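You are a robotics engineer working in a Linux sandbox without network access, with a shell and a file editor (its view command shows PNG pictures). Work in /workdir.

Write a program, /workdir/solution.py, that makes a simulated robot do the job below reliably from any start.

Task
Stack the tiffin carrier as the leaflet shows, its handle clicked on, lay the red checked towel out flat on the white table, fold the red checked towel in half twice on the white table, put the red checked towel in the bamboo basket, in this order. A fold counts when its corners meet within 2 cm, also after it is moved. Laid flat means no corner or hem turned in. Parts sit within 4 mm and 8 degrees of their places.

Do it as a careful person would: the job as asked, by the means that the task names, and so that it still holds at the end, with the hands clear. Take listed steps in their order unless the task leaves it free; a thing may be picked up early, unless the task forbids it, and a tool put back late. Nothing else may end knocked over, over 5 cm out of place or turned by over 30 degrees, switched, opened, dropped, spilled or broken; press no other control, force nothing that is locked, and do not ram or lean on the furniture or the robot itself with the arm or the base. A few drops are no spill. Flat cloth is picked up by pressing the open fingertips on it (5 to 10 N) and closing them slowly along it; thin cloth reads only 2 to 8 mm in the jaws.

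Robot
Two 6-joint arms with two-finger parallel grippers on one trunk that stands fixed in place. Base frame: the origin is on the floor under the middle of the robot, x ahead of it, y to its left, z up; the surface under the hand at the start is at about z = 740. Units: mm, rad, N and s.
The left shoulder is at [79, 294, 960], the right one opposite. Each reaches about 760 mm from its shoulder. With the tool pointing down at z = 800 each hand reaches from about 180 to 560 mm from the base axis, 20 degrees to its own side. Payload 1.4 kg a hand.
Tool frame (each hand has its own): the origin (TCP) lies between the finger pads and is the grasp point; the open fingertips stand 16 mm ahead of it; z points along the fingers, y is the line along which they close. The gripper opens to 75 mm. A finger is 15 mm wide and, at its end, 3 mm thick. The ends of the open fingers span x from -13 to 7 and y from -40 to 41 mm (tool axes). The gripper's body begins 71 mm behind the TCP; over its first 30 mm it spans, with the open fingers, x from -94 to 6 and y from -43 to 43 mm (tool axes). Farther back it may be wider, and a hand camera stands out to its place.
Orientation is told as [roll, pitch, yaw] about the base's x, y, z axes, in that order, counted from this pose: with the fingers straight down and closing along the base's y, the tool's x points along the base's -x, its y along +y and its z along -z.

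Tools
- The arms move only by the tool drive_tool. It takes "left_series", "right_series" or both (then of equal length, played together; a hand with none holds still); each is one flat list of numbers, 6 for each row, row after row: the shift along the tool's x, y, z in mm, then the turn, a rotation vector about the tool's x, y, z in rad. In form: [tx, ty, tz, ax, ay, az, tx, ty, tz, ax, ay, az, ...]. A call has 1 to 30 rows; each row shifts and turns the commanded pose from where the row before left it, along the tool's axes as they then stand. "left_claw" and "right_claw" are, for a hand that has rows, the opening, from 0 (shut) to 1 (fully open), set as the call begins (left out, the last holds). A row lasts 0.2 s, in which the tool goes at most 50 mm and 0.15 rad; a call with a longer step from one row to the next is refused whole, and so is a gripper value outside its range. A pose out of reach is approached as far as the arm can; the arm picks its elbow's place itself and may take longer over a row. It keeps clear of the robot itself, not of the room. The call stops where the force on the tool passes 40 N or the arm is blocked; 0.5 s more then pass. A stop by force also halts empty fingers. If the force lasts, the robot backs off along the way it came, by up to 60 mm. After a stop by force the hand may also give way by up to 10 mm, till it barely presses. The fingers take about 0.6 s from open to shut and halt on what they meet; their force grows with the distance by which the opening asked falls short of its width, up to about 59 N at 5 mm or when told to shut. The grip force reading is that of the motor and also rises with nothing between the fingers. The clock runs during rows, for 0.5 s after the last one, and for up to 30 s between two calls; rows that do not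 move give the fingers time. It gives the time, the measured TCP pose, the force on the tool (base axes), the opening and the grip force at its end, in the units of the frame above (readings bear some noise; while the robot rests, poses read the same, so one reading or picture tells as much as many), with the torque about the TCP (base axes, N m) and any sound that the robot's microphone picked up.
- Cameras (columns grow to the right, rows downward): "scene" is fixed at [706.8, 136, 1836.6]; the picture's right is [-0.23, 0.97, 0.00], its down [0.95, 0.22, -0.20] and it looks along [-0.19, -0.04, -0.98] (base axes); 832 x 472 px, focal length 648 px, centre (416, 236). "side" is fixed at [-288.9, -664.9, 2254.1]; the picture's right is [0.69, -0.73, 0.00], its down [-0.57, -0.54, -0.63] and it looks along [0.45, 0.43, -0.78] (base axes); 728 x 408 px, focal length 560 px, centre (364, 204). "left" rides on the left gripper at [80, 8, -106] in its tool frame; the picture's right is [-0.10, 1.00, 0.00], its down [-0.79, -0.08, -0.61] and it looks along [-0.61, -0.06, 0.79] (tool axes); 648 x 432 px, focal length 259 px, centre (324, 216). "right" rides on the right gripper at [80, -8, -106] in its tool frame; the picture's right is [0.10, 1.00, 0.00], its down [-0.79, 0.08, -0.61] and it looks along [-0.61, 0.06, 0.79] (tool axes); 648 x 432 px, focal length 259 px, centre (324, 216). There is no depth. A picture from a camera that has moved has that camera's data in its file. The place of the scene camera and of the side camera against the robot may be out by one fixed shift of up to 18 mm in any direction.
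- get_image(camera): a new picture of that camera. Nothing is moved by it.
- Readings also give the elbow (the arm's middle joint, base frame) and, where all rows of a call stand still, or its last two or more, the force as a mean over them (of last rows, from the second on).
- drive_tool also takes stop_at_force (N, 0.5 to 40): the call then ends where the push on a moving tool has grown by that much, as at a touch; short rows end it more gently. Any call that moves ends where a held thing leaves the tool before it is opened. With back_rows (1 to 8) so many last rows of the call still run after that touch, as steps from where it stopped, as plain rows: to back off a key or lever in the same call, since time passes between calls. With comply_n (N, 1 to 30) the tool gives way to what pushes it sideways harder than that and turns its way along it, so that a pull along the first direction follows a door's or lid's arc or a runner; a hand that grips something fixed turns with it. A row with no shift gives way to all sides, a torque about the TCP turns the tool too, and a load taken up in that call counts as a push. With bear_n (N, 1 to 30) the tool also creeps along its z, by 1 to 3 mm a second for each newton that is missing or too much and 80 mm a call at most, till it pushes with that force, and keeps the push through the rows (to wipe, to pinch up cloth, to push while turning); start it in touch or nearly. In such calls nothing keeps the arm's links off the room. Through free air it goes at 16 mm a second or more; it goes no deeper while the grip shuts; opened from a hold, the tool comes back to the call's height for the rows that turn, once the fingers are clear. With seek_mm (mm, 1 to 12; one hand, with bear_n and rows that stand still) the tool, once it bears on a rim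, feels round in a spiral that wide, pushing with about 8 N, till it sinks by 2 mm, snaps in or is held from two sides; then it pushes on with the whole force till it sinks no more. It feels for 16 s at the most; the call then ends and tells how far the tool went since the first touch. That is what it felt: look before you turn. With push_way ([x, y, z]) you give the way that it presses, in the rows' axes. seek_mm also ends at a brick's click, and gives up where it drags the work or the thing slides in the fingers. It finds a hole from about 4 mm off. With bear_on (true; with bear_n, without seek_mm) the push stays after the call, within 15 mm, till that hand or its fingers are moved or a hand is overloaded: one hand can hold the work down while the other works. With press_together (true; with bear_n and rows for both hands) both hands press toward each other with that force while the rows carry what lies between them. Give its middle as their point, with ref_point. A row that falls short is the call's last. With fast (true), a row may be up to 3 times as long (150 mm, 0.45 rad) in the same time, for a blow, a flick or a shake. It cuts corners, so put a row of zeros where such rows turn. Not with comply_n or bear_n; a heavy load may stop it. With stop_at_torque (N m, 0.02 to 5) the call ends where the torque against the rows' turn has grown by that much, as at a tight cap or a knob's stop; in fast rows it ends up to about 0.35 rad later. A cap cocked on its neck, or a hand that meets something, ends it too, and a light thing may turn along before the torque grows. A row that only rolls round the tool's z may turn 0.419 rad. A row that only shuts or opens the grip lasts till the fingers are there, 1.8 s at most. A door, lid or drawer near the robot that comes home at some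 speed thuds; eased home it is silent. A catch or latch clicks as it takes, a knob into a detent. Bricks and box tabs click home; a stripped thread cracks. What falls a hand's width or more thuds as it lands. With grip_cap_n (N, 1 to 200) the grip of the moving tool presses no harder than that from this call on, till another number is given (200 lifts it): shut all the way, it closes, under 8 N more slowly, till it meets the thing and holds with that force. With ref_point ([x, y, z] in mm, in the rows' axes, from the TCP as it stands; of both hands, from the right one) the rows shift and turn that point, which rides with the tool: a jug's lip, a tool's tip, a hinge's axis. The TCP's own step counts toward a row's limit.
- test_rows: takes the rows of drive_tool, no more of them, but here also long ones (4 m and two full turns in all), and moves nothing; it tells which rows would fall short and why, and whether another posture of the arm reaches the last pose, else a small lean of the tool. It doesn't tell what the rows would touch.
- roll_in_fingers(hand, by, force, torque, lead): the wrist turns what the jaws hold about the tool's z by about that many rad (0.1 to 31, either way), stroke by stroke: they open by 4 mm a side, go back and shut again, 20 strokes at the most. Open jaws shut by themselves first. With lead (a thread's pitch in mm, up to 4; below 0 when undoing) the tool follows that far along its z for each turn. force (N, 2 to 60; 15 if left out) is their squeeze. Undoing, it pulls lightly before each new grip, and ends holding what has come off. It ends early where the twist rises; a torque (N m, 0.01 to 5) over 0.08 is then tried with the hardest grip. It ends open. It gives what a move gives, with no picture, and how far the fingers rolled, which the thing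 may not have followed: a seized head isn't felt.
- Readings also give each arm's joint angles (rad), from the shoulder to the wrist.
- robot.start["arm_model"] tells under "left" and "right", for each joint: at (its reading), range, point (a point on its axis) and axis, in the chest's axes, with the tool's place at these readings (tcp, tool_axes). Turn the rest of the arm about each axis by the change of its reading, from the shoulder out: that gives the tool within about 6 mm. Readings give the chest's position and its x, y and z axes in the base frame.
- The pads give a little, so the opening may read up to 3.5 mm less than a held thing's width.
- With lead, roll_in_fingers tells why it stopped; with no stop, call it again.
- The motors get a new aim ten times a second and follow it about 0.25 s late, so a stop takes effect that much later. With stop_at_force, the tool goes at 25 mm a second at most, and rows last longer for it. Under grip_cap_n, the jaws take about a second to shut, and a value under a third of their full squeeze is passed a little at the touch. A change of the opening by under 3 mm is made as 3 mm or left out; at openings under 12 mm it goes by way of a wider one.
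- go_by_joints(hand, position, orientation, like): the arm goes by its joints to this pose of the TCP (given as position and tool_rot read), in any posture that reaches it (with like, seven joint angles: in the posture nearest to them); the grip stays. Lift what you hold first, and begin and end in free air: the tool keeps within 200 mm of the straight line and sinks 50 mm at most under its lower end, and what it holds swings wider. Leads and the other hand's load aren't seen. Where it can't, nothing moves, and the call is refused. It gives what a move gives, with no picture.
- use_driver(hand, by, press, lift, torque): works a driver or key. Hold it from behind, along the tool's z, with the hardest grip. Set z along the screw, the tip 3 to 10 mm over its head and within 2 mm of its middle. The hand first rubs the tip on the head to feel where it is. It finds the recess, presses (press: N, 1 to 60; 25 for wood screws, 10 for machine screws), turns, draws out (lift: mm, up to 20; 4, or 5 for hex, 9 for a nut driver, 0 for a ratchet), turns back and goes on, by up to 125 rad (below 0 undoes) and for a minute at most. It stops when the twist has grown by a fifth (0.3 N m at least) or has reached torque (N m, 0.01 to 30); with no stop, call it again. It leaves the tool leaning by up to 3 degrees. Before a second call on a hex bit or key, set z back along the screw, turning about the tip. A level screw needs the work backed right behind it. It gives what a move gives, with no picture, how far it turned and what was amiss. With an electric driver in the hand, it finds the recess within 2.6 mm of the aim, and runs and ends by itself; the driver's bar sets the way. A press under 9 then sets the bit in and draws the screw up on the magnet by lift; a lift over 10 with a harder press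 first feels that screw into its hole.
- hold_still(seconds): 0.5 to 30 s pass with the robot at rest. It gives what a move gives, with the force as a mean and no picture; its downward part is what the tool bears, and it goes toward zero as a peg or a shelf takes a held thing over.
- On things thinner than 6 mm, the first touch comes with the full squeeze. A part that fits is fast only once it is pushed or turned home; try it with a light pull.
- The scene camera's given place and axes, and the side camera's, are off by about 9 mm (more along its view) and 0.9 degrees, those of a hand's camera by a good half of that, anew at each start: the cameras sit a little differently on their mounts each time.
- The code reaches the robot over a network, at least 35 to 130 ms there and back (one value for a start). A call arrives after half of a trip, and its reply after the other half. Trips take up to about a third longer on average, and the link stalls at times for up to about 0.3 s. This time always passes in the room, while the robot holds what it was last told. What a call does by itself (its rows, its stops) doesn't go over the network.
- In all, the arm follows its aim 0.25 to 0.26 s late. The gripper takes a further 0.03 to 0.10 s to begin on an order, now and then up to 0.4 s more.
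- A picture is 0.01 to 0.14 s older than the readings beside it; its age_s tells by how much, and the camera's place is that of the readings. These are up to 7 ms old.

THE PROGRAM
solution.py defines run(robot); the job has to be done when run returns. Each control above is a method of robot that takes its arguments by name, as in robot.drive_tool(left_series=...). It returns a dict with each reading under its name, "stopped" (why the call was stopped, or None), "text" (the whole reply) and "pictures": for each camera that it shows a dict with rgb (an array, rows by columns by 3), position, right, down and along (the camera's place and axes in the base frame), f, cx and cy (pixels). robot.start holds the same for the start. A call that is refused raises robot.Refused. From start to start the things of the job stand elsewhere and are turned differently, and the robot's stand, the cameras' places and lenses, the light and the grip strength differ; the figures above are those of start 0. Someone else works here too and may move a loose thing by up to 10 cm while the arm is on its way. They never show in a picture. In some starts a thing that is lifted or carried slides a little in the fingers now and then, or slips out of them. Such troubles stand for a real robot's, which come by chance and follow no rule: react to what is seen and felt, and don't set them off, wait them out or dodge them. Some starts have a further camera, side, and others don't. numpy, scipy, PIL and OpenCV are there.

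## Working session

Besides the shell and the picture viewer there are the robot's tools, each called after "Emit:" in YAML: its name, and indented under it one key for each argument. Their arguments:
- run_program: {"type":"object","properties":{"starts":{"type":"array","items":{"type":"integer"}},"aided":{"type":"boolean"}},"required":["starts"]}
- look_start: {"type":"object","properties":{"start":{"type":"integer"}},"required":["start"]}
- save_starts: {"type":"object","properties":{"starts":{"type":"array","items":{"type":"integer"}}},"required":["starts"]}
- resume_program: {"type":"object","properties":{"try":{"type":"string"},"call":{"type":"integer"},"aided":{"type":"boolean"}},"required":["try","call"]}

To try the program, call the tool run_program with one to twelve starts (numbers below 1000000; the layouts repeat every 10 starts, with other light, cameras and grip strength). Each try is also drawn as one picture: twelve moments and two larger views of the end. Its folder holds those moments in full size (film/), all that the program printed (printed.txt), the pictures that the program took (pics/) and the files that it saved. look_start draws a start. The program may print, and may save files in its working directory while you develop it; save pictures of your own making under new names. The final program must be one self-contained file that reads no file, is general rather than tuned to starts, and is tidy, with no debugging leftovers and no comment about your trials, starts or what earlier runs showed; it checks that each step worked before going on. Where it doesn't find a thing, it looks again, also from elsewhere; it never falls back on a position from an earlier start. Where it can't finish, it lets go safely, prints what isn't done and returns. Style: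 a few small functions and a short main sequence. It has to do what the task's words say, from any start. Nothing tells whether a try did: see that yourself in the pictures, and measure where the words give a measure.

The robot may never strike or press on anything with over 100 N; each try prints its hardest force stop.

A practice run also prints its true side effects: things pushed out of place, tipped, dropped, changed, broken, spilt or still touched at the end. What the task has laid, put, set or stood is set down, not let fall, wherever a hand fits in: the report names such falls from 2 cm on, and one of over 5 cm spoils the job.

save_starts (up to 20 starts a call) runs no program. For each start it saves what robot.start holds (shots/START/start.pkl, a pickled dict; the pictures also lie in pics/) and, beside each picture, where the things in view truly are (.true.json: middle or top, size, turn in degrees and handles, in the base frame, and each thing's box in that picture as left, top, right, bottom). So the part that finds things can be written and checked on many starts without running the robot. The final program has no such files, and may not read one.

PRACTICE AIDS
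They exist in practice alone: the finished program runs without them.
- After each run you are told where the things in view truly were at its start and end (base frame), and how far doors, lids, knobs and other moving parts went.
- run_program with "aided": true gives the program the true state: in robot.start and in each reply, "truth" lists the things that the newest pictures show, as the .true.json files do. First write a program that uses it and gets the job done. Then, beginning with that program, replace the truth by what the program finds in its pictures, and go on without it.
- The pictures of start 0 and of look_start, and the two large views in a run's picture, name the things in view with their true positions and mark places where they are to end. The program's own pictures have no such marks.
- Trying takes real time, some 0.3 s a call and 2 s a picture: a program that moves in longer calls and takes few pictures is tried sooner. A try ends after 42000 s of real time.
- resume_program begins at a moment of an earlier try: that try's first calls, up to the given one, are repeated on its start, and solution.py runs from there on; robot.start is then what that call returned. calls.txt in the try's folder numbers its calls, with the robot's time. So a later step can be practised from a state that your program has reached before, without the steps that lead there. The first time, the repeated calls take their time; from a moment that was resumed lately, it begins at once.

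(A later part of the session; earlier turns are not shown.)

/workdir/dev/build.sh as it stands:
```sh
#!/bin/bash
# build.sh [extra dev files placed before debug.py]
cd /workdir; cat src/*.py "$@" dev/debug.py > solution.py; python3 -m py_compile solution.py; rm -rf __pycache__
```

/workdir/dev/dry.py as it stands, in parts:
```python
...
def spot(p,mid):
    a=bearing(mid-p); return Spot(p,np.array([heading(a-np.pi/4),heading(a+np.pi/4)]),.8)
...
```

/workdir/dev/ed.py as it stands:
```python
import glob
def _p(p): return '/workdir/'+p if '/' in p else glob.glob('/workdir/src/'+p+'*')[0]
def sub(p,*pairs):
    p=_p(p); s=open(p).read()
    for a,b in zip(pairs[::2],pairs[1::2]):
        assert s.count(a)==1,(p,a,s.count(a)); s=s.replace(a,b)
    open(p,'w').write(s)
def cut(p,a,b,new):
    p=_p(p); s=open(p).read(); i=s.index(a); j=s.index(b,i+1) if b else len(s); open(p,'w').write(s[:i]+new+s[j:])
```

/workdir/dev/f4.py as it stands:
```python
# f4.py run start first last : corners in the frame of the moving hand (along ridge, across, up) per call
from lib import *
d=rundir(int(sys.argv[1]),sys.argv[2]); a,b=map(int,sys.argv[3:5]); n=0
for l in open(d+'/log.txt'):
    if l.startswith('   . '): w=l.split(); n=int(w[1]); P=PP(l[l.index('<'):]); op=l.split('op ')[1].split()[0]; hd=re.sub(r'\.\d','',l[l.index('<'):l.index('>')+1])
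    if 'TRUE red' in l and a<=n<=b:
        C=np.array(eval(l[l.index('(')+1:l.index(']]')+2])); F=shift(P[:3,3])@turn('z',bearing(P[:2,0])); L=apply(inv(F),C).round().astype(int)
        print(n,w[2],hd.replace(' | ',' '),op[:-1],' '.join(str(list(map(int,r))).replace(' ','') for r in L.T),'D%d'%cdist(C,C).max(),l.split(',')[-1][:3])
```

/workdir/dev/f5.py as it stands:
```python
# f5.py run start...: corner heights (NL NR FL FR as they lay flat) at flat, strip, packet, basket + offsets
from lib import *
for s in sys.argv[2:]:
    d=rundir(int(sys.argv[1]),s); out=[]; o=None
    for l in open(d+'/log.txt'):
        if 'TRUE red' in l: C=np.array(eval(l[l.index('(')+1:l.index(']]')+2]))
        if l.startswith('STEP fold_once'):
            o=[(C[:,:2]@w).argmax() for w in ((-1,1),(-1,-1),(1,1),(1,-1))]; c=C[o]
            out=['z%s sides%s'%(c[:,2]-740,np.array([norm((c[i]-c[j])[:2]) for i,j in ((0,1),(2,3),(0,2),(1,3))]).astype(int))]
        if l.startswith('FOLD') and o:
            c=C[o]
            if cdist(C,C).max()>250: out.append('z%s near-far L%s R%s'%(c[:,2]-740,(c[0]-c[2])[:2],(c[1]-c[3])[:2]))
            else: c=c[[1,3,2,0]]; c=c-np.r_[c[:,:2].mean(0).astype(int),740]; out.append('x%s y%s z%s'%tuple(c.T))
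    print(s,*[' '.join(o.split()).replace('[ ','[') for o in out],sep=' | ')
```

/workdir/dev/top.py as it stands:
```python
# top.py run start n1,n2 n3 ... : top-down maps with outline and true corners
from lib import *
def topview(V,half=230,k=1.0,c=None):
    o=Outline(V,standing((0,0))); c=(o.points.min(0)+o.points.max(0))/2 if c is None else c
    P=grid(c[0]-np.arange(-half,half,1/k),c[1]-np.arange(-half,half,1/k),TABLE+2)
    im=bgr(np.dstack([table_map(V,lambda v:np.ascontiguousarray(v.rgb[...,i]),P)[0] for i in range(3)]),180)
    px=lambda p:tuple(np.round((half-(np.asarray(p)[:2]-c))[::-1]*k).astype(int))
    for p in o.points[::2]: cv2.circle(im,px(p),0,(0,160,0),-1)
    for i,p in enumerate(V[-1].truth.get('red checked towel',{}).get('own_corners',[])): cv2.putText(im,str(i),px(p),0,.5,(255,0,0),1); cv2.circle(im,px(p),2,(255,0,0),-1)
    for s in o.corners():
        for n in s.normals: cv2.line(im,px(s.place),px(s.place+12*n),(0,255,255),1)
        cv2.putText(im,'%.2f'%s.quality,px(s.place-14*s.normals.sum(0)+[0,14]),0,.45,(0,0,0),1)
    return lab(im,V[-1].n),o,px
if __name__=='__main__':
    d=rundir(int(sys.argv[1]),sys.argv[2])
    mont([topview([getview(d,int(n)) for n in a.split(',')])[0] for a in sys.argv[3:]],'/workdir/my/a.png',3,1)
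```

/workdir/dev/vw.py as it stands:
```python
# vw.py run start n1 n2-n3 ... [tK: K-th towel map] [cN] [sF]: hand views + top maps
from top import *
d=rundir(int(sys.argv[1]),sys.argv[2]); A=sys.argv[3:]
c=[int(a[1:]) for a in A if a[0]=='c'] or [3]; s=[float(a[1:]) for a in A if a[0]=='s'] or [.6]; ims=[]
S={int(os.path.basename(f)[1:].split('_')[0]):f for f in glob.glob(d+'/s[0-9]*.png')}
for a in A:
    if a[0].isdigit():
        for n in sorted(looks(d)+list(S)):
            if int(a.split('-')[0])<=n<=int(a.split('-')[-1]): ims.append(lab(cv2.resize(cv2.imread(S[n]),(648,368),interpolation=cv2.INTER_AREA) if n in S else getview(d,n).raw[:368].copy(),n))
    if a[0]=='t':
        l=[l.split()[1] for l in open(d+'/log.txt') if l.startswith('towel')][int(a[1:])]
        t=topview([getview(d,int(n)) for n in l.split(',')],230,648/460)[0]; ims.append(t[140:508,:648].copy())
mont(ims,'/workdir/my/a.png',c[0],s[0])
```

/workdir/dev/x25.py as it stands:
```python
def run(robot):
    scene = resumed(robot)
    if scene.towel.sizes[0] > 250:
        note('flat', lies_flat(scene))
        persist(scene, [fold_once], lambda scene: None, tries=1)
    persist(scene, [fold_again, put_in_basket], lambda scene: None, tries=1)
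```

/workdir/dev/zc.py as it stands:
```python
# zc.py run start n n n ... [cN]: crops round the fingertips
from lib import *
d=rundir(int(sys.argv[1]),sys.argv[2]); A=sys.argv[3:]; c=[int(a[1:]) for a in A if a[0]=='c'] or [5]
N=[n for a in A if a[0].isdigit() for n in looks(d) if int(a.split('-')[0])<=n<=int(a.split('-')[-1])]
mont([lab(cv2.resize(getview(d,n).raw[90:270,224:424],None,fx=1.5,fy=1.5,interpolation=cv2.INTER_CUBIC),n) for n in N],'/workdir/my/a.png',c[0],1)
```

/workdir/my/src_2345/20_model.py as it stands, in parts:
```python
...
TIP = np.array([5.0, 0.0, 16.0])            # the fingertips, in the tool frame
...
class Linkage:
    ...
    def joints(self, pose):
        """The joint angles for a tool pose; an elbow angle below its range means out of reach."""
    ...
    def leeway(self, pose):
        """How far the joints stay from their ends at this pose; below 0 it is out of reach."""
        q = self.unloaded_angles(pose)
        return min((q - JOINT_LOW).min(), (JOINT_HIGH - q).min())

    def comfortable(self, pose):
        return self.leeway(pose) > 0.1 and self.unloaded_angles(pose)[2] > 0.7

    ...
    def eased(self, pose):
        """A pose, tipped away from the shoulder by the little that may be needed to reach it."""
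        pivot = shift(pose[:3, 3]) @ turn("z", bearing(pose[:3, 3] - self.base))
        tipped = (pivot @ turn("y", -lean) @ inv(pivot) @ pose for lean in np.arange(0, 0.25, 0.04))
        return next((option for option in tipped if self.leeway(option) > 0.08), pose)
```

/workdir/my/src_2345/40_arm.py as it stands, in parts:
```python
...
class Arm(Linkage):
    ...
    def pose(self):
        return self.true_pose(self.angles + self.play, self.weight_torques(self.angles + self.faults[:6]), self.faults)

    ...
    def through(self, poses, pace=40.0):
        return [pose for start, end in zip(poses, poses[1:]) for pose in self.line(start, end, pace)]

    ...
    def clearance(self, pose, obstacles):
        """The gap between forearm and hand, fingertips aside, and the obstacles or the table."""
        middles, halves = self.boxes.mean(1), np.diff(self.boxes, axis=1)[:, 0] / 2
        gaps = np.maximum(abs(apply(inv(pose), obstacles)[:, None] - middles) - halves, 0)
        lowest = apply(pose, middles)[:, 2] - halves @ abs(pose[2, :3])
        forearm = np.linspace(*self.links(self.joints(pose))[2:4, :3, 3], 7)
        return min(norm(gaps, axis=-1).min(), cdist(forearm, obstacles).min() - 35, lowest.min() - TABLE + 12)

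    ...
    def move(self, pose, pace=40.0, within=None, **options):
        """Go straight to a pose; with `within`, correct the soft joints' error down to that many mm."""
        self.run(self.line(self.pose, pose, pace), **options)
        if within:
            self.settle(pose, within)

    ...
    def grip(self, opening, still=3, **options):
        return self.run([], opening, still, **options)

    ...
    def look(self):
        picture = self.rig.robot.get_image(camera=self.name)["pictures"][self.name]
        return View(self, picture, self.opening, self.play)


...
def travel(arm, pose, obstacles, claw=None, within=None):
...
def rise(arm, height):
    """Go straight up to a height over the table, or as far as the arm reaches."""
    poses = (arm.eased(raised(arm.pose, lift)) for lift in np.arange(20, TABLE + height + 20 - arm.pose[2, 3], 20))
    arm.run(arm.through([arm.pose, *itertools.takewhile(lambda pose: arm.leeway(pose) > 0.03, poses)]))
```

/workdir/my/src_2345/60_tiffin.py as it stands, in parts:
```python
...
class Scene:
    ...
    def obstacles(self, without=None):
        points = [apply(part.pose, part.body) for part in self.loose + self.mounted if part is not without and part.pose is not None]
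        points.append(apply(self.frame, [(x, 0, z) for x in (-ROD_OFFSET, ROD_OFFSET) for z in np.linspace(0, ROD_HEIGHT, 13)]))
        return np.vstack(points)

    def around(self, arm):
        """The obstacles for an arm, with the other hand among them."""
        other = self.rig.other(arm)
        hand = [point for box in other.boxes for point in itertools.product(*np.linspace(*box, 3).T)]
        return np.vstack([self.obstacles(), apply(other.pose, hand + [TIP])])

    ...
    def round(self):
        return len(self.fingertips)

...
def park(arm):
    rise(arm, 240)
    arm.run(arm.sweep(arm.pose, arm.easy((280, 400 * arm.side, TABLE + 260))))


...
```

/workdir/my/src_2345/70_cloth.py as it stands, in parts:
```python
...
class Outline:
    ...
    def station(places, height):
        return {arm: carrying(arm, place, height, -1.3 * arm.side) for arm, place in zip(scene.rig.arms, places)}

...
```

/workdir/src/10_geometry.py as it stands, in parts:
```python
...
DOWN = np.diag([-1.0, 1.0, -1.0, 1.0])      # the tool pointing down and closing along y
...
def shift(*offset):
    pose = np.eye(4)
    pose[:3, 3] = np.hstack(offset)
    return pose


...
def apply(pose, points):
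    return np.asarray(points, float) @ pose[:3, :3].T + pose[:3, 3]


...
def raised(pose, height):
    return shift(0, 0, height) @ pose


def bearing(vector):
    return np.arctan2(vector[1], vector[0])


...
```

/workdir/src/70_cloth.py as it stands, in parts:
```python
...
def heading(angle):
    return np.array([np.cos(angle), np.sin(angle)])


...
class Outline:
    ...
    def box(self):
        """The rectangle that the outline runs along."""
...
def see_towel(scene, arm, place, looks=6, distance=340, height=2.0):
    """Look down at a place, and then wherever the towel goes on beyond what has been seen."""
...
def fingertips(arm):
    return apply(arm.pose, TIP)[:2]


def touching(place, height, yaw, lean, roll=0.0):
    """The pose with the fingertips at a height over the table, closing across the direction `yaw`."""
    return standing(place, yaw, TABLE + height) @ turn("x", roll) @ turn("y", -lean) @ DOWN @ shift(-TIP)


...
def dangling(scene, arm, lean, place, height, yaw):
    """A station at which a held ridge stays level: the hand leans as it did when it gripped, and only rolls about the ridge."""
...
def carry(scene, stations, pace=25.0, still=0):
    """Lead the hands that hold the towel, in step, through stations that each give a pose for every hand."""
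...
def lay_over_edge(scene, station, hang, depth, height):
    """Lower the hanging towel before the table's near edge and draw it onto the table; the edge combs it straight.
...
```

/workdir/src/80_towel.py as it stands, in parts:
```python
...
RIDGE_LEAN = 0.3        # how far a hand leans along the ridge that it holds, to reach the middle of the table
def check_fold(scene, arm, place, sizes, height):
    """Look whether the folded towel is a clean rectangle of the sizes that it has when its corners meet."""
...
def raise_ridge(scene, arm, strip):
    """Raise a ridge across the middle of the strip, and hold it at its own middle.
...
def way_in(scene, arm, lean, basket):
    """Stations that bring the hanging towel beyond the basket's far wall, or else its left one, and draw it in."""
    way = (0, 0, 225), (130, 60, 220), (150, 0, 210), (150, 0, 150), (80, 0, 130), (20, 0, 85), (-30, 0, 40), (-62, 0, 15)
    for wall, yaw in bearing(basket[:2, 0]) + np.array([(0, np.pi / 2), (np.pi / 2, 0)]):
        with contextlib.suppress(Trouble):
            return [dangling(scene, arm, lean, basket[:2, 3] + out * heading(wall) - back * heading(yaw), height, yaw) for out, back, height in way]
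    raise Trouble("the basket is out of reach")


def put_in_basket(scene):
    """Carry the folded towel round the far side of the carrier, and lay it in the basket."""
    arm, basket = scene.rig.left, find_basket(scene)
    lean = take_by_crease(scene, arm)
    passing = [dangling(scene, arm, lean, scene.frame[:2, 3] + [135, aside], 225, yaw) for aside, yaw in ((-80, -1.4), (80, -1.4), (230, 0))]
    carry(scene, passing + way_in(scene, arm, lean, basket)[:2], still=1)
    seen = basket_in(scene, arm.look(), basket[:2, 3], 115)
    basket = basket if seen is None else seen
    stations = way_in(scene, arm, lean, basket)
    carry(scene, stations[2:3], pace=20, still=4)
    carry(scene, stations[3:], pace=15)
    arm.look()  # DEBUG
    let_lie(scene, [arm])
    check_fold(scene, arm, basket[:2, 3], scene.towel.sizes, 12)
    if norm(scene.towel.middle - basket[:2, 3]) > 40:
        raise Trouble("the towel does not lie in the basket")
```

```bash
cd /workdir/dev && cat > d1.py <<'E'
_free=is_free
def is_free(arm,path,obstacles,gap=8.0):
    r=_free(arm,path,obstacles,gap)
    if not r and gap==2:
        for i,p in enumerate(path):
            if not _free(arm,[p],obstacles,gap): print('   ',i,len(path),apply(p,TIP).round(),'lee %.2f clr %.0f'%(arm.leeway(p),arm.clearance(p,obstacles)),arm.joints(p))
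    return r
E
python3 dry.py d1.py 2>&1 | cut -c1-200 | head -40; grep -n "def leeway" -A42 ../src/20_model.py
```

```text
20 330.0 [387. 261.] 177 253 419 462 511
21 330.0 [420. 300.] 176 251 418 461 510
22 330.0 [428. 251.] 177 253 421 465 515
13 330.0 [406. 300.] 176 251 417 460 510
24 280.0 [370. 300.] 176 250 414 458 505
    40 61 [540. 616. 963.] lee -0.16 clr 103 [ 0.41  1.15  0.24  1.43  0.55 -0.12]
    41 61 [535. 614. 963.] lee -0.16 clr 103 [ 0.42  1.14  0.24  1.48  0.51 -0.04]
    42 61 [530. 612. 963.] lee -0.16 clr 103 [0.44 1.14 0.24 1.51 0.47 0.04]
    43 61 [525. 610. 963.] lee -0.16 clr 103 [0.46 1.13 0.24 1.54 0.43 0.12]
    44 61 [521. 608. 962.] lee -0.16 clr 104 [0.48 1.12 0.24 1.57 0.39 0.2 ]
    45 61 [516. 606. 963.] lee -0.16 clr 104 [0.5  1.11 0.24 1.58 0.35 0.27]
    46 61 [512. 604. 963.] lee -0.16 clr 105 [0.52 1.11 0.24 1.59 0.31 0.34]
    47 61 [507. 602. 963.] lee -0.16 clr 106 [0.54 1.1  0.24 1.6  0.27 0.41]
25 330.0 [439. 398.] 176 250 414 458 put_in_basket: the left hand finds no free way [('put_in_basket', 315), ('carry', 239)]
16 230.0 [326. 352.] 176 251 411 455 503
27 330.0 [398. 264.] 177 253 419 463 511
    39 60 [525. 585. 963.] lee -0.16 clr 117 [0.41 1.12 0.24 1.54 0.43 0.07]
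    40 60 [521. 586. 963.] lee -0.16 clr 117 [0.43 1.11 0.24 1.57 0.41 0.16]
    41 60 [517. 586. 963.] lee -0.16 clr 117 [0.45 1.11 0.24 1.59 0.38 0.24]
    42 60 [514. 587. 963.] lee -0.16 clr 118 [0.47 1.1  0.24 1.61 0.35 0.32]
    43 60 [510. 588. 963.] lee -0.16 clr 120 [0.49 1.1  0.24 1.62 0.32 0.39]
    44 60 [507. 589. 963.] lee -0.16 clr 121 [0.51 1.09 0.24 1.62 0.29 0.47]
    45 60 [504. 590. 963.] lee -0.16 clr 123 [0.53 1.09 0.24 1.63 0.27 0.55]
28 330.0 [420. 350.] 176 251 417 460 put_in_basket: the left hand finds no free way [('put_in_basket', 315), ('carry', 239)]
    20 22 [414. 461. 763.] lee 0.88 clr 1 [0.41 0.64 1.79 0.62 0.29 1.18]
29 330.0 [420. 250.] 177 253 420 464 put_in_basket: the left hand finds no free way [('put_in_basket', 320), ('carry', 239)]
83:    def leeway(self, pose):
84-        """How far the joints stay from their ends at this pose; below 0 it is out of reach."""
85-        q = self.unloaded_angles(pose)
86-        return min((q - JOINT_LOW).min(), (JOINT_HIGH - q).min())
87-
88-    def comfortable(self, pose):
89-        return self.leeway(pose) > 0.1 and self.unloaded_angles(pose)[2] > 0.7
90-
91-    def leaning(self, point, lean=0.0, spin=0.0, roll=0.0):
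92-        """The tool at a point, its fingers leaning away from the shoulder."""
93-        away = bearing(np.asarray(point) - self.base)
94-        return shift(point) @ turn("z", away) @ turn("y", -lean) @ turn("x", roll) @ turn("z", spin) @ DOWN
95-
96-    def easy(self, point, spin=0.0, roll=0.0, least=0.0):
97-        """The most upright pose at a point that the arm reaches in comfort."""
98-        for lean in np.arange(least, 1.5, 0.05):
99-            pose = self.leaning(point, lean, spin, roll)
100-            if self.comfortable(pose):
101-                return pose
102-        raise Trouble(f"a place is out of the {self.name} hand's reach")
103-
104-    def eased(self, pose):
105-        """A pose, tipped away from the shoulder by the little that may be needed to reach it."""
106-        pivot = shift(pose[:3, 3]) @ turn("z", bearing(pose[:3, 3] - self.base))
107-        tipped = (pivot @ turn("y", -lean) @ inv(pivot) @ pose for lean in np.arange(0, 0.25, 0.04))
108-        return next((option for option in tipped if self.leeway(option) > 0.08), pose)
109-
110-
```

```bash
cd /workdir/dev && cat > e.py <<'E'
from ed import *
sub('80_towel','''    passing = [dangling(scene, arm, lean, scene.frame[:2, 3] + [135, aside], 225, yaw) for aside, yaw in ((-80, -1.4), (80, -1.4), (230, 0))]
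    carry(scene, passing + way_in(scene, arm, lean, basket)[:2], still=1)
''','''    way = (scene.frame, (135, -80), -1.4), (scene.frame, (135, 80), -1.4), (basket, (-30, 0), 0)
    passing = [dangling(scene, arm, lean, pose[:2, 3] + offset, 225, yaw) for pose, offset, yaw in way]
    carry(scene, passing + way_in(scene, arm, lean, basket)[:2], still=1)
''','(-30, 0, 40), (-62, 0, 15)','(-30, 0, 40), (-46, 0, 27), (-62, 0, 15)')
E
python3 e.py; cat >> d1.py <<'E'
_wi=way_in
def way_in(*a):
    r=_wi(*a); print('  ',a[3][:2,3],[int(np.degrees(Rotation.from_matrix((list(s.values())[0]@DOWN)[:3,:3]).as_euler('ZYX')[2])) for s in r],bearing(-list(r[0].values())[0][:2,0]).round(1)); return r
E
python3 dry.py d1.py 2>&1 | uniq | cut -c1-200 | head -40
```

```text
   [535. 496.] [-14, -35, -42, -39, -21, -3, 0, 0, 0] 1.6
20 330.0 [387. 261.] 177 253 419 462 510
   [497. 543.] [-10, -28, -39, -32, -17, 0, 0, 0, 0] 1.5
21 330.0 [420. 300.] 176 251 418 461 509
   [486. 472.] [-7, -28, -32, -28, -10, 0, 0, 3, 10] 1.8
22 330.0 [428. 251.] 177 253 421 465 514
   [479. 548.] [-10, -32, -39, -32, -17, 0, 0, 0, 0] 1.9
13 330.0 [406. 300.] 176 251 417 460 509
   [441. 542.] [0, -14, -25, -17, 0, 0, 0, 0, 0] 1.3
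24 280.0 [370. 300.] 176 250 414 458 505
   [479. 593.] [-14, -32, -42, -35, -17, -3, -25, -14, 0] 1.6
    15 23 [479. 593. 807.] lee 0.87 clr 0 [0.65 0.82 1.32 0.66 0.11 0.9 ]
    16 23 [469. 593. 798.] lee 1.04 clr 0 [0.68 0.75 1.49 0.5  0.05 0.89]
25 330.0 [439. 398.] 176 250 414 458 put_in_basket: the left hand finds no free way [('put_in_basket', 321), ('carry', 239)]
   [391. 596.] [0, -3, -17, -10, 0, 0, 0, 0, 0] 1.2
16 230.0 [326. 352.] 176 251 411 455 503
   [452. 534.] [-3, -21, -28, -25, -7, 0, 0, 0, 0] 1.6
27 330.0 [398. 264.] 177 253 419 463 510
   [479. 602.] [-14, -35, -42, -39, -21, -7, 0, 0, 0] 1.9
28 330.0 [420. 350.] 176 251 417 460 510
   [465. 463.] [-3, -21, -28, -21, -3, 0, 10, -14, -3] 1.6
29 330.0 [420. 250.] 177 253 420 464 512
```

```bash
cd /workdir/dev && cat > e.py <<'E'
from ed import *
sub('80_towel','''            return [dangling(scene, arm, lean, basket[:2, 3] + out * heading(wall) - back * heading(yaw), height, yaw) for out, back, height in way]
''','''            stations = [dangling(scene, arm, lean, basket[:2, 3] + out * heading(wall) - back * heading(yaw), height, yaw) for out, back, height in way]
            if is_free(arm, arm.through([station[arm] for station in stations[4:]], 15), scene.obstacles()):
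                return stations
''','(-46, 0, 27), ','')
E
python3 e.py; python3 dry.py d1.py 2>&1 | uniq | cut -c1-200 | grep -B1 "^2[59]"; ./build.sh dev/resume.py dev/x25.py
```

```text
   [479. 593.] [14, 25, 39, 32, 17, 0, 0, -7] -0.1
25 330.0 [439. 398.] 176 250 414 458 504
--
   [465. 463.] [0, 0, 10, 0, 0, 0, 0, 0] 0.0
29 330.0 [420. 250.] 177 253 420 464 508
```

Emit:
resume_program:
  try: "042_start69"
  call: 536
  aided: true

```text
start 69: the program ran to its end; ended at 1026 s after 214 calls; force stops 0; side effects: none; picture: runs/045_start69/film.png
truly, at the start (base frame, mm): tiffin frame middle [420.0, 250.0, 831.0], turned -90.0 degrees; rice tier middle [441.0, -83.0, 766.0], turned 21.0 degrees; rendang tier middle [404.0, 87.0, 766.0], turned 93.0 degrees; green bean tier middle [560.0, 250.0, 766.0], turned -90.0 degrees; tiffin lid middle [610.0, -94.0, 753.0], turned -95.0 degrees; tiffin handle middle [571.0, 71.0, 749.0], turned -92.0 degrees; red checked towel middle [569.0, -303.0, 762.0], its own corners [[670.0, -248.0, 750.0], [600.0, -325.0, 741.0], [478.0, -380.0, 741.0], [575.0, -252.0, 776.0]], 21% lying open; white table top [737.0, 240.0, 740.0], turned -90.0 degrees; towel basket top [465.0, 463.0, 744.0], turned -88.0 degrees; bamboo basket middle [465.0, 463.0, 757.0], turned -88.0 degrees
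truly, at the end (base frame, mm): tiffin frame middle [421.0, 252.0, 831.0], turned -91.0 degrees; rice tier middle [421.0, 253.0, 770.0], turned -90.0 degrees; rendang tier middle [421.0, 252.0, 816.0], turned -91.0 degrees; green bean tier middle [420.0, 252.0, 862.0], turned -91.0 degrees; tiffin lid middle [421.0, 253.0, 895.0], turned -80.0 degrees; tiffin handle middle [421.0, 252.0, 923.0], turned 89.0 degrees; red checked towel middle [469.0, 468.0, 754.0], its own corners [[500.0, 566.0, 745.0], [494.0, 567.0, 748.0], [512.0, 568.0, 745.0], [555.0, 516.0, 745.0]], 25% lying open; white table top [737.0, 240.0, 740.0], turned -90.0 degrees; towel basket top [465.0, 463.0, 744.0], turned -88.0 degrees; bamboo basket middle [465.0, 463.0, 757.0], turned -88.0 degrees
^^^^^^^^^^^^^^^^^^^^^^^^^^^^^^^^^^^^^^^^^^^^^^^
  File "solution.py", line 1821, in check_fold
    raise Trouble("the towel's corners do not meet")
<run_path>.Trouble: the towel's corners do not meet
```

```bash
cd /workdir/dev; python3 f5.py 45 69; grep -n "STEP\|FOLD\|gather\|walk\|^flat\|^basket" ../runs/045_start69/log.txt | cut -c1-150; python3 f4.py 45 69 705 760 | cut -c1-150
```

```text
69 | z[10 1 1 1] sides[320 334 326 320] | z[12 3 1 1] near-far L[-1 -11] R[-3 -7] | x[8 -3 -6 3] y[-3 -3 1 2] z[1 1 5 16] | x[-3 -21 -15 40] y[14 13 12 -38] z[5 8 5 5]
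119:flat True
120:STEP fold_once
141:gather right <495.8 -242.1 759.0 | y91.8 p0.0 r0.0> 46.00 2.50 635
161:gather left <512.3 34.1 759.8 | y-87.4 p-18.3 r-0.0> 46.00 2.20 649
188:FOLD [436.3,-83.9] [170.6,330.0] [168.4,336.0] 6.94 (0.85 0.77 0.83 0.79)
190:STEP fold_again
203:gather right <505.6 -81.4 761.8 | y0.4 p-17.2 r0.0> 62 2.80 673
214:walk 3.00 679
224:walk 3.20 684
235:walk 3.20 690
258:FOLD [448.9,31.1] [171.8,165.9] [170.6,165.0] 7.62 (0.84 0.70 0.15 0.03)
260:STEP put_in_basket
263:basket 0.70 <466.0 460.0 740.0 | y2.0 p0.0 r0.0>
301:gather left <524.4 25.5 763.6 | y-97.3 p-25.8 r0.0> 46.00 3.20 733
312:basket 0.38 <466.0 464.0 740.0 | y3.1 p0.0 r0.0>
327:FOLD [474.6,474.0] [162.8,175.8] [171.8,165.9] 30.15 (0.00 0.02 0.45 0.06)
715 l <522 23 743 y-96 p-25 r-0> 46.2 [85,89,88,83] [-168,-166,-154,-160] [2,-2,-2,13] D17 757
717 l <522 23 744 y-97 p-26 r0> 46.2 [87,90,89,84] [-168,-165,-153,-159] [1,-3,-3,12] D17 757
718 l <519 24 743 y-96 p-25 r-0> 38.2 [86,90,88,83] [-165,-161,-150,-155] [2,-2,-2,13] D17 757
721 l <516 25 744 y-97 p-26 r-0> 30.0 [86,90,88,83] [-160,-157,-145,-150] [1,-3,-3,12] D17 757
724 l <511 25 743 y-97 p-26 r-0> 20.0 [86,90,88,83] [-153,-150,-138,-144] [2,-2,-2,13] D17 759
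726 l <510 25 744 y-97 p-26 r0> 23.0 [87,91,90,85] [-153,-150,-138,-144] [1,-3,-3,12] D17 758
727 l <509 26 744 y-97 p-26 r0> 13.0 [87,91,90,85] [-152,-148,-137,-140] [1,-3,-3,12] D18 761
729 l <504 27 744 y-97 p-26 r1> 13.0 [88,91,90,86] [-149,-145,-133,-137] [0,-4,-4,10] D17 761
730 l <503 28 744 y-97 p-26 r1> 3.2 [88,91,90,87] [-150,-146,-134,-128] [0,-3,-3,12] D25 769
732 l <498 28 745 y-97 p-26 r0> 3.2 [87,90,91,86] [-151,-148,-136,-130] [-2,-5,-5,10] D24 769
734 l <439 34 961 y-98 p-25 r2> 3.2 [59,59,56,70] [-7,6,17,-9] [-166,-165,-163,-130] D44 981
734 l <439 34 961 y-98 p-25 r2> 3.2 [60,60,57,70] [-10,2,15,-10] [-166,-165,-163,-130] D43 981
736 l <463 456 967 y1 p-26 r-0> 3.2 [56,53,50,67] [-16,2,16,-11] [-163,-163,-160,-124] D48 990
737 l <399 585 962 y1 p-26 r-0> 3.2 [52,49,47,64] [-17,-2,11,-12] [-165,-165,-162,-127] D45 985
737 l <399 585 962 y1 p-26 r-0> 3.2 [50,48,44,65] [-15,-1,14,-12] [-165,-165,-163,-126] D49 985
739 l <458 616 950 y3 p-26 r-0> 3.2 [36,35,36,63] [4,17,28,-4] [-167,-166,-162,-127] D54 972
740 l <474 407 759 y4 p-26 r-2> 3.2 [37,32,50,87] [157,158,157,102] [-14,-11,-14,-14] D78 790
742 l <473 405 758 y4 p-26 r-2> 20.2 [39,33,51,90] [158,160,159,104] [-13,-10,-13,-13] D79 790
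743 l <470 404 859 y5 p-25 r-3> 20.2 [43,37,55,94] [159,160,159,104] [-114,-112,-114,-114] D79 792
```

```bash
cd /workdir/dev && python3 zc.py 45 69 716-741 c5; cp ../my/a.png ../my/b.png;  python3 zc.py 45 69 555-620 c5; sed -n 30,62p ../runs/045_start69/log.txt | cut -c1-130
```

```text
   . 553 l t743 n11 <277.9 397.0 985.5 | y24.6 p-3.3 r-0.5> F [2.1,0.8,1.0] op 0.00
   . 554 r t745 n9 <629.0 -246.5 842.4 | y4.5 p-25.9 r-0.1> F [-7.5,-0.4,-0.6] op 0.00
   look 555 right
close 555 ([679.9,-256.6] 0.72)
   . 556 l t749 n14 <381.3 35.0 791.0 | y-73.8 p-0.2 r-0.0> F [1.1,-1.6,-0.8] op 0.00
   . 557 l t750 n3 <384.8 31.3 749.4 | y-74.9 p-0.0 r-0.0> F [-1.0,-0.6,1.0] op 0.00
   . 558 r t753 n13 <644.3 -215.0 792.9 | y76.6 p-9.2 r-21.5> F [-7.1,-1.6,1.1] op 0.00
   . 559 r t755 n4 <645.4 -218.2 748.8 | y76.7 p-8.9 r-21.3> F [-1.2,-0.6,-0.1] op 0.00
   . 560 r t756 n1 <645.1 -221.6 746.6 | y76.3 p-8.8 r-21.1> F [-6.0,-2.1,0.3] op 0.00
   . 561 r t757 n3 <651.4 -221.7 741.0 | y75.8 p-8.0 r-20.4> F [-4.4,-0.6,4.1] op 0.00
      TRUE red checked towel ([[672,74,741],[680,-261,741],[342,-266,741],[348,62,753]],1,753)
   . 562 l t759 n10 <354.3 64.8 741.6 | y-75.4 p-4.7 r3.1> F [2.7,-3.4,3.9] op 0.00
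      TRUE red checked towel ([[650,73,741],[672,-256,756],[345,-238,741],[328,83,753]],0.92,757)
      TRUE red checked towel ([[650,73,741],[672,-256,756],[345,-238,741],[328,83,753]],0.92,756)
   look 563 left
   . 564 l t761 n4 <335.2 84.2 781.6 | y-74.6 p5.1 r-3.2> F [-3.1,3.1,0.0] op 0.00
   . 564 r t761 n4 <645.2 -223.7 767.2 | y75.6 p-7.9 r-19.0> F [5.1,1.2,-1.4] op 0.00
      TRUE red checked towel ([[658,70,741],[675,-260,741],[349,-248,741],[338,72,750]],0.94,750)
   . 565 l t762 n2 <388.4 34.8 793.4 | y-74.0 p-0.0 r-0.0> F [-4.1,3.2,-0.1] op 0.00
   . 566 l t763 n4 <385.2 31.1 750.2 | y-74.1 p-0.1 r-0.0> F [0.4,-0.1,0.8] op 0.00
   . 567 r t764 n1 <645.4 -222.5 793.0 | y76.1 p-8.9 r-21.2> F [7.1,1.6,-0.1] op 0.00
   . 568 r t766 n4 <647.6 -220.7 754.9 | y76.3 p-9.2 r-21.7> F [5.0,1.2,0.4] op 0.00
   . 569 r t766 n1 <645.9 -222.1 748.0 | y76.1 p-8.9 r-21.6> F [-6.7,-1.5,0.7] op 0.00
   . 570 l t768 n4 <384.2 31.7 741.0 | y-74.3 p0.1 r0.2> F [1.0,0.0,7.4] op 0.00
   . 571 r t770 n9 <696.3 -266.3 739.9 | y77.4 p-9.5 r-30.2> F [-7.5,-1.2,1.6] op 0.00
      TRUE red checked towel ([[666,68,741],[676,-260,741],[352,-252,741],[339,73,750]],0.95,750)
   look 572 right
   . 573 l t772 n4 <380.4 34.7 768.2 | y-74.8 p0.6 r-0.2> F [-0.1,0.2,0.1] op 0.00
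   . 573 r t772 n4 <694.0 -270.8 777.2 | y77.1 p-9.7 r-32.0> F [4.8,1.0,-0.6] op 0.00
   . 574 r t774 n10 <695.1 -272.3 979.7 | y78.8 p-12.3 r-40.9> F [4.3,0.2,1.2] op 0.00
   . 575 r t778 n14 <275.7 -397.7 984.9 | y-23.9 p-0.7 r0.0> F [3.7,-0.7,1.6] op 0.00
   . 576 l t781 n12 <609.9 72.3 840.0 | y-21.8 p-34.6 r-0.6> F [-7.3,2.6,0.1] op 0.00
   look 577 left
```

View /workdir/my/b.png

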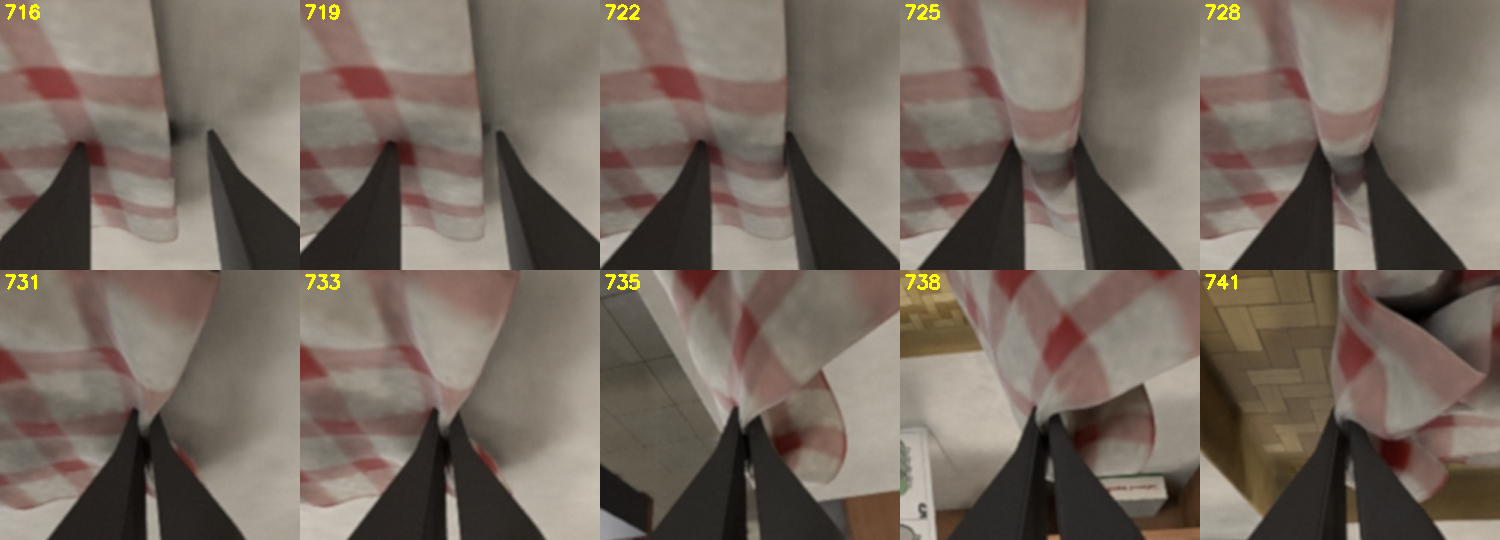

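View /workdir/my/a.png

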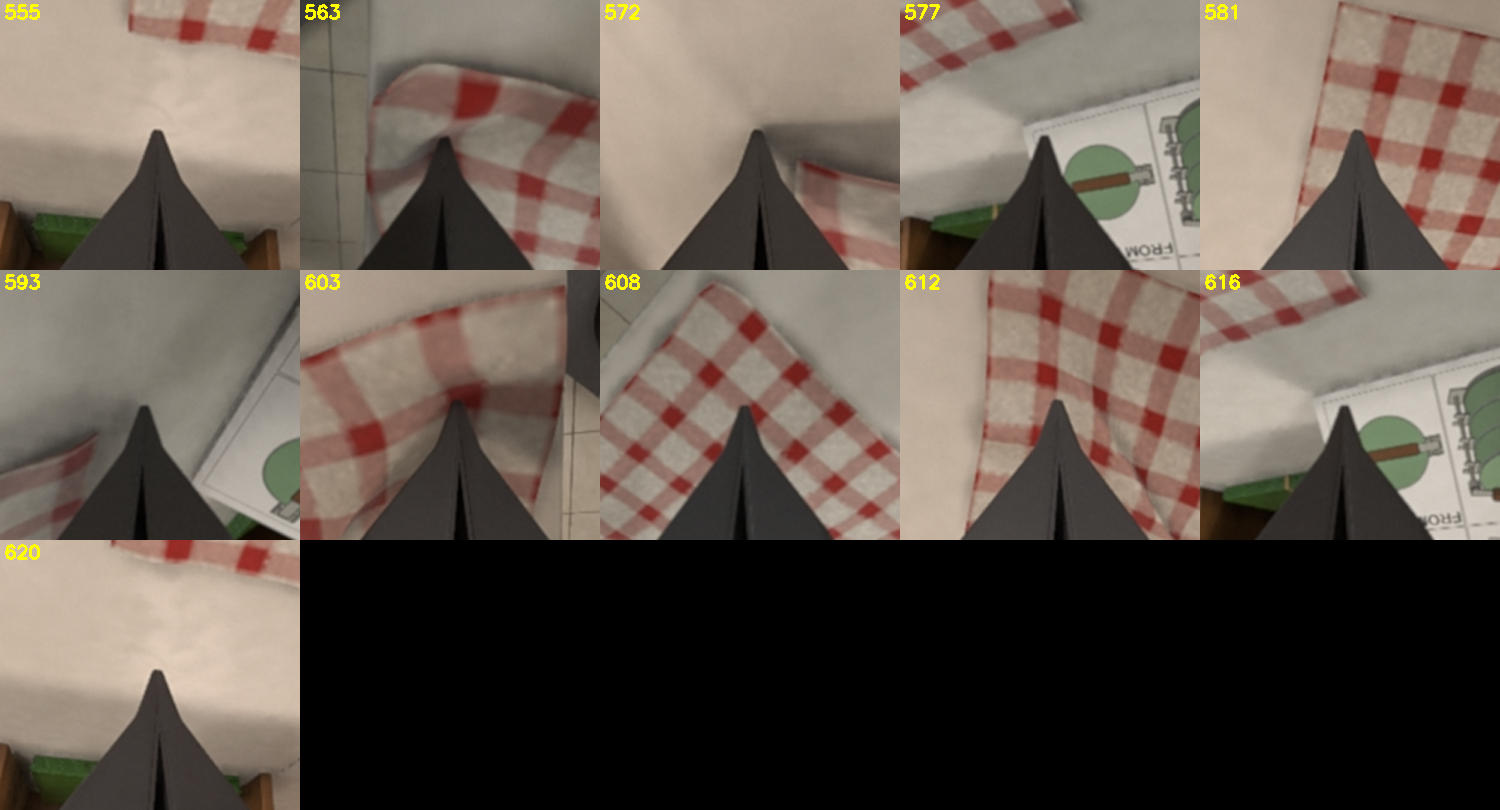

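```bash
cd /workdir/dev && python3 f4.py 45 69 690 704 | cut -c1-150; python3 vw.py 45 69 691-703 c3 s0.7
```

```text
691 r <435 -81 924 y0 p-16 r-0> 3.2 [-45,-52,-60,-45] [17,0,-17,28] [-164,-163,-156,-150] D47 960
691 r <435 -81 924 y0 p-16 r-0> 3.2 [-45,-51,-60,-45] [15,0,-15,26] [-164,-163,-156,-151] D43 960
693 r <267 16 928 y89 p-17 r-0> 3.2 [-40,-45,-51,-39] [19,9,-10,33] [-164,-163,-157,-151] D45 964
694 r <491 25 762 y90 p-17 r0> 3.2 [-65,-69,-69,-63] [148,145,133,140] [-17,-21,-21,-7] D16 797
696 r <492 26 762 y90 p-18 r-0> 20.2 [-66,-70,-70,-64] [149,146,134,141] [-17,-21,-21,-7] D16 788
697 r <493 27 859 y92 p-20 r-3> 20.2 [-62,-66,-67,-61] [152,149,138,142] [-115,-119,-119,-104] D16 757
```

View /workdir/my/a.png

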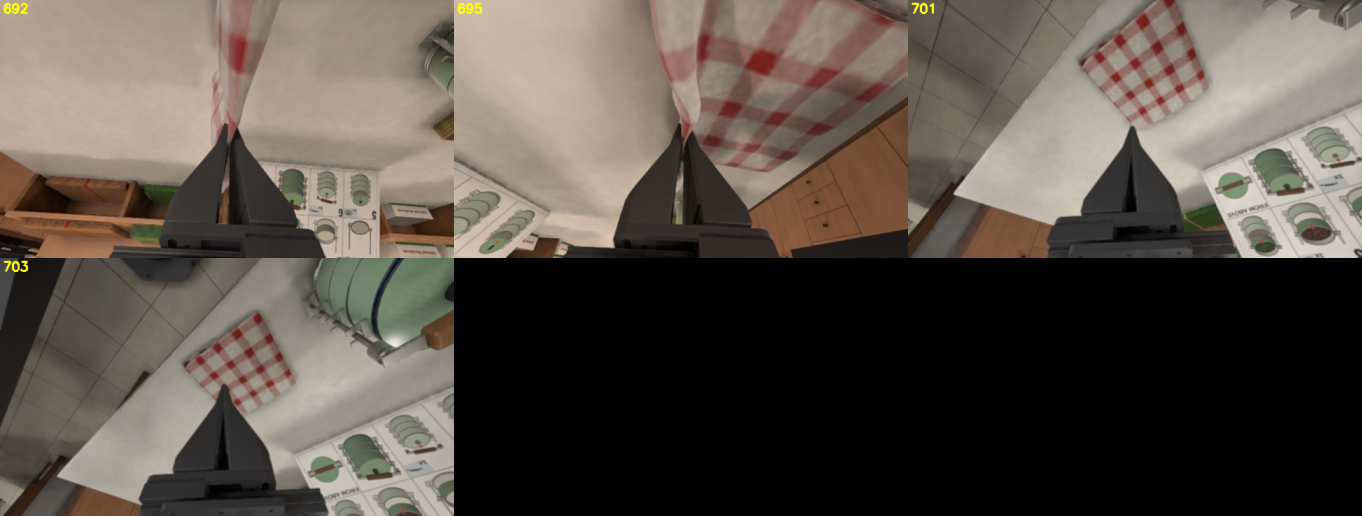

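```bash
cd /workdir/dev && cat > x26.py <<'E'
def fold_again(scene):
    left, right = scene.rig.arms
    strip = scene.towel
    hang, aside = strip.sizes[1] / 2 + 23, 18 - scene.spot(0, 0)[1]
    station = functools.partial(dangling, scene, right, RIDGE_LEAN)
    raise_ridge(scene, right, strip)
    carry(scene, [station(strip.middle, hang, bearing(strip.axes[0]))], pace=15, still=1)
    lay_over_edge(scene, lambda depth, height: station(scene.spot(depth, aside), height, np.pi / 2), hang, hang - 20, 12)
    scene.place = place = fingertips(right)
    right.move(touching(place, 5, np.pi / 2, RIDGE_LEAN), pace=8, within=2); right.look()
    right.move(touching(place - [3, 0], 5, np.pi / 2, RIDGE_LEAN, -0.6), pace=8, within=2); right.look()
    right.grip(13, 1); scene.holding = []; right.look()
    right.move(right.pose @ shift(0, 0, -45), pace=10); right.look()
    rise(right, 100); right.look()
    park(right)
    check_fold(scene, left, scene.spot(110, aside), strip.sizes / [1, 2], 8)
def take_by_crease(scene, arm):
    packet = see_towel(scene, arm, scene.towel.middle, distance=400, height=8).box()
    place, yaw = packet.middle + ((scene.place - packet.middle) @ packet.axes[0] + 5) * packet.axes[0], bearing(-packet.axes[1])
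    lean = next((lean for lean in np.arange(RIDGE_LEAN, 0.71, 0.05) if arm.comfortable(touching(place, 7, yaw, lean, 0.08))), None)
    pose = touching(place, 8, yaw, lean, 0.08)
    travel(arm, arm.eased(raised(pose, 50)), scene.around(arm), claw=46); arm.look()
    arm.move(pose, pace=12, within=2); arm.look()
    arm.grip(24, 1); arm.look()
    arm.grip(0, 1); arm.look(); scene.holding = [arm]
    way = (15, 70), (55, 135), (70, 225)
    carry(scene, [dangling(scene, arm, lean, place - back * packet.axes[0], height, yaw) for back, height in way], pace=15)
    arm.look()
    return lean
E
./build.sh dev/resume.py dev/x26.py dev/x25.py
```

```text
(no output)
```

Emit:
resume_program:
  try: "042_start65"
  call: 554
  aided: true

```text
start 65: the program ran to its end; ended at 915 s after 98 calls; force stops 0; side effects: none; picture: runs/046_start65/film.png
truly, at the start (base frame, mm): tiffin frame middle [416.0, 352.0, 831.0], turned -90.0 degrees; rice tier middle [466.0, 29.0, 766.0], turned 1.0 degrees; rendang tier middle [439.0, 195.0, 766.0], turned 175.0 degrees; green bean tier middle [569.0, 353.0, 766.0], turned -97.0 degrees; tiffin lid middle [642.0, 22.0, 753.0], turned 119.0 degrees; tiffin handle middle [580.0, 185.0, 749.0], turned -99.0 degrees; red checked towel middle [466.0, -245.0, 760.0], its own corners [[522.0, -164.0, 751.0], [500.0, -269.0, 741.0], [382.0, -347.0, 741.0], [472.0, -179.0, 741.0]], 20% lying open; white table top [737.0, 340.0, 740.0], turned -90.0 degrees; towel basket top [479.0, 593.0, 744.0], turned -92.0 degrees
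truly, at the end (base frame, mm): tiffin frame middle [416.0, 351.0, 831.0], turned -90.0 degrees; rice tier middle [415.0, 350.0, 770.0], turned 90.0 degrees; rendang tier middle [415.0, 350.0, 816.0], turned -89.0 degrees; green bean tier middle [415.0, 350.0, 862.0], turned -89.0 degrees; tiffin lid middle [417.0, 352.0, 895.0], turned 114.0 degrees; tiffin handle middle [416.0, 351.0, 923.0], turned 91.0 degrees; red checked towel middle [494.0, 588.0, 752.0], its own corners [[553.0, 681.0, 745.0], [582.0, 643.0, 745.0], [584.0, 649.0, 746.0], [586.0, 648.0, 747.0]], 25% lying open; white table top [737.0, 340.0, 740.0], turned -90.0 degrees; towel basket top [479.0, 593.0, 744.0], turned -92.0 degrees; bamboo basket middle [479.0, 593.0, 757.0], turned -92.0 degrees
```

```bash
cd /workdir/dev; python3 f4.py 46 65 580 704 | cut -c1-150; python3 zc.py 46 65 582-700 c6
```

```text
580 r <421 -38 755 y-0 p-17 r0> 3.5 [-24,-32,-29,-23] [154,-142,-142,154] [-12,-10,-15,-15] D296 793
582 r <418 -39 929 y-0 p-17 r0> 3.5 [-32,-29,-24,-30] [17,-12,-3,7] [-154,-152,-159,-158] D29 964
583 r <245 16 928 y88 p-16 r-0> 3.5 [-48,-47,-40,-40] [-2,-40,-33,-9] [-153,-151,-159,-159] D38 962
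584 r <465 25 762 y90 p-18 r0> 3.5 [-58,-58,-51,-57] [134,118,126,134] [-14,-21,-21,-20] D17 797
585 r <468 27 756 y90 p-17 r-0> 3.5 [-61,-60,-53,-60] [135,119,126,134] [-9,-16,-16,-15] D17 792
586 r <472 30 749 y90 p-18 r-1> 3.5 [-64,-63,-57,-63] [134,118,126,133] [-3,-9,-9,-8] D17 785
587 r <471 30 746 y90 p-18 r-1> 3.5 [-64,-63,-57,-63] [133,117,125,132] [0,-6,-6,-5] D17 781
590 r <469 30 747 y90 p-17 r-1> 3.5 [-64,-62,-56,-63] [131,115,123,131] [0,-6,-6,-5] D17 781
591 r <468 29 746 y90 p-17 r-0> 3.5 [-63,-62,-55,-62] [131,114,123,130] [1,-5,-5,-4] D18 781
592 r <467 27 745 y90 p-17 r-0> 3.5 [-62,-61,-55,-61] [130,113,122,129] [1,-5,-5,-4] D18 781
593 r <465 25 746 y90 p-16 r-0> 3.5 [-60,-60,-53,-59] [132,115,123,131] [1,-5,-5,-5] D18 781
595 r <456 23 741 y99 p-14 r-34> 3.5 [-36,-39,-31,-36] [131,114,121,130] [6,0,0,1] D18 778
596 r <457 22 741 y99 p-13 r-34> 3.5 [-35,-38,-30,-34] [130,113,121,129] [6,0,0,1] D18 778
597 r <459 21 741 y99 p-13 r-34> 3.5 [-34,-36,-29,-34] [132,115,122,131] [5,-1,-1,0] D18 778
598 r <459 21 741 y99 p-13 r-34> 3.5 [-35,-37,-30,-34] [131,115,121,130] [5,-1,-1,0] D18 777
599 r <460 21 742 y99 p-13 r-35> 3.5 [-35,-38,-29,-34] [131,115,122,130] [5,-1,-1,0] D18 777
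600 r <461 21 742 y99 p-13 r-35> 3.5 [-36,-38,-30,-35] [131,115,122,130] [5,-1,-1,0] D18 778
601 r <461 21 742 y99 p-13 r-35> 3.5 [-35,-38,-30,-35] [132,115,122,130] [5,-1,-1,0] D18 778
602 r <461 21 742 y99 p-13 r-35> 3.5 [-37,-39,-31,-36] [131,114,122,130] [4,-2,-2,-1] D18 778
603 r <461 23 742 y99 p-13 r-35> 3.5 [-37,-40,-32,-37] [132,115,122,131] [4,-2,-2,-1] D18 778
605 r <463 23 744 y99 p-13 r-35> 13.5 [-38,-41,-33,-37] [134,117,125,134] [2,-4,-4,-3] D18 782
607 r <435 4 767 y99 p-13 r-33> 13.5 [-19,-24,-15,-20] [113,95,103,112] [-20,-26,-26,-25] D19 789
609 r <433 4 824 y99 p-12 r-33> 13.5 [-20,-24,-15,-20] [111,93,101,110] [-78,-84,-84,-83] D19 769
629 l <466 4 750 y-108 p-17 r5> 46.4 [79,74,70,79] [-120,-103,-113,-119] [-3,-9,-9,-8] D19 766
630 l <465 5 746 y-108 p-17 r4> 46.4 [79,75,71,79] [-119,-102,-112,-118] [0,-6,-6,-5] D18 766
633 l <465 4 746 y-107 p-17 r4> 22.7 [78,75,71,78] [-123,-107,-117,-123] [0,-6,-6,-5] D17 767
635 l <465 3 746 y-107 p-17 r5> 2.7 [82,76,72,78] [-113,-108,-119,-126] [3,-5,-5,-3] D17 769
637 l <398 25 965 y-106 p-17 r-0> 2.7 [41,22,19,31] [28,54,38,17] [-136,-164,-167,-165] D42 986
637 l <398 25 965 y-106 p-17 r-0> 2.7 [40,24,27,32] [28,51,31,15] [-136,-164,-167,-165] D39 986
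639 l <435 578 968 y-2 p-17 r4> 2.7 [59,30,36,43] [26,53,32,16] [-141,-167,-172,-171] D47 984
640 l <587 515 959 y95 p-15 r-27> 2.7 [64,34,36,40] [-16,2,-5,-33] [-141,-172,-171,-169] D47 974
640 l <587 515 959 y95 p-15 r-27> 2.7 [63,34,37,37] [-15,2,-7,-30] [-141,-172,-172,-170] D46 974
642 l <619 573 949 y98 p-13 r-38> 2.7 [52,22,27,28] [-23,-7,-13,-40] [-143,-174,-173,-170] D46 961
643 l <416 585 755 y87 p-17 r-2> 2.7 [101,64,70,69] [-133,-164,-164,-167] [-10,-10,-10,-8] D47 775
645 l <413 584 755 y87 p-17 r-1> 19.7 [102,65,71,70] [-135,-166,-168,-170] [-10,-10,-9,-8] D47 774
646 l <410 583 860 y87 p-16 r-0> 19.7 [104,67,74,73] [-138,-169,-170,-172] [-115,-115,-114,-113] D47 775
```

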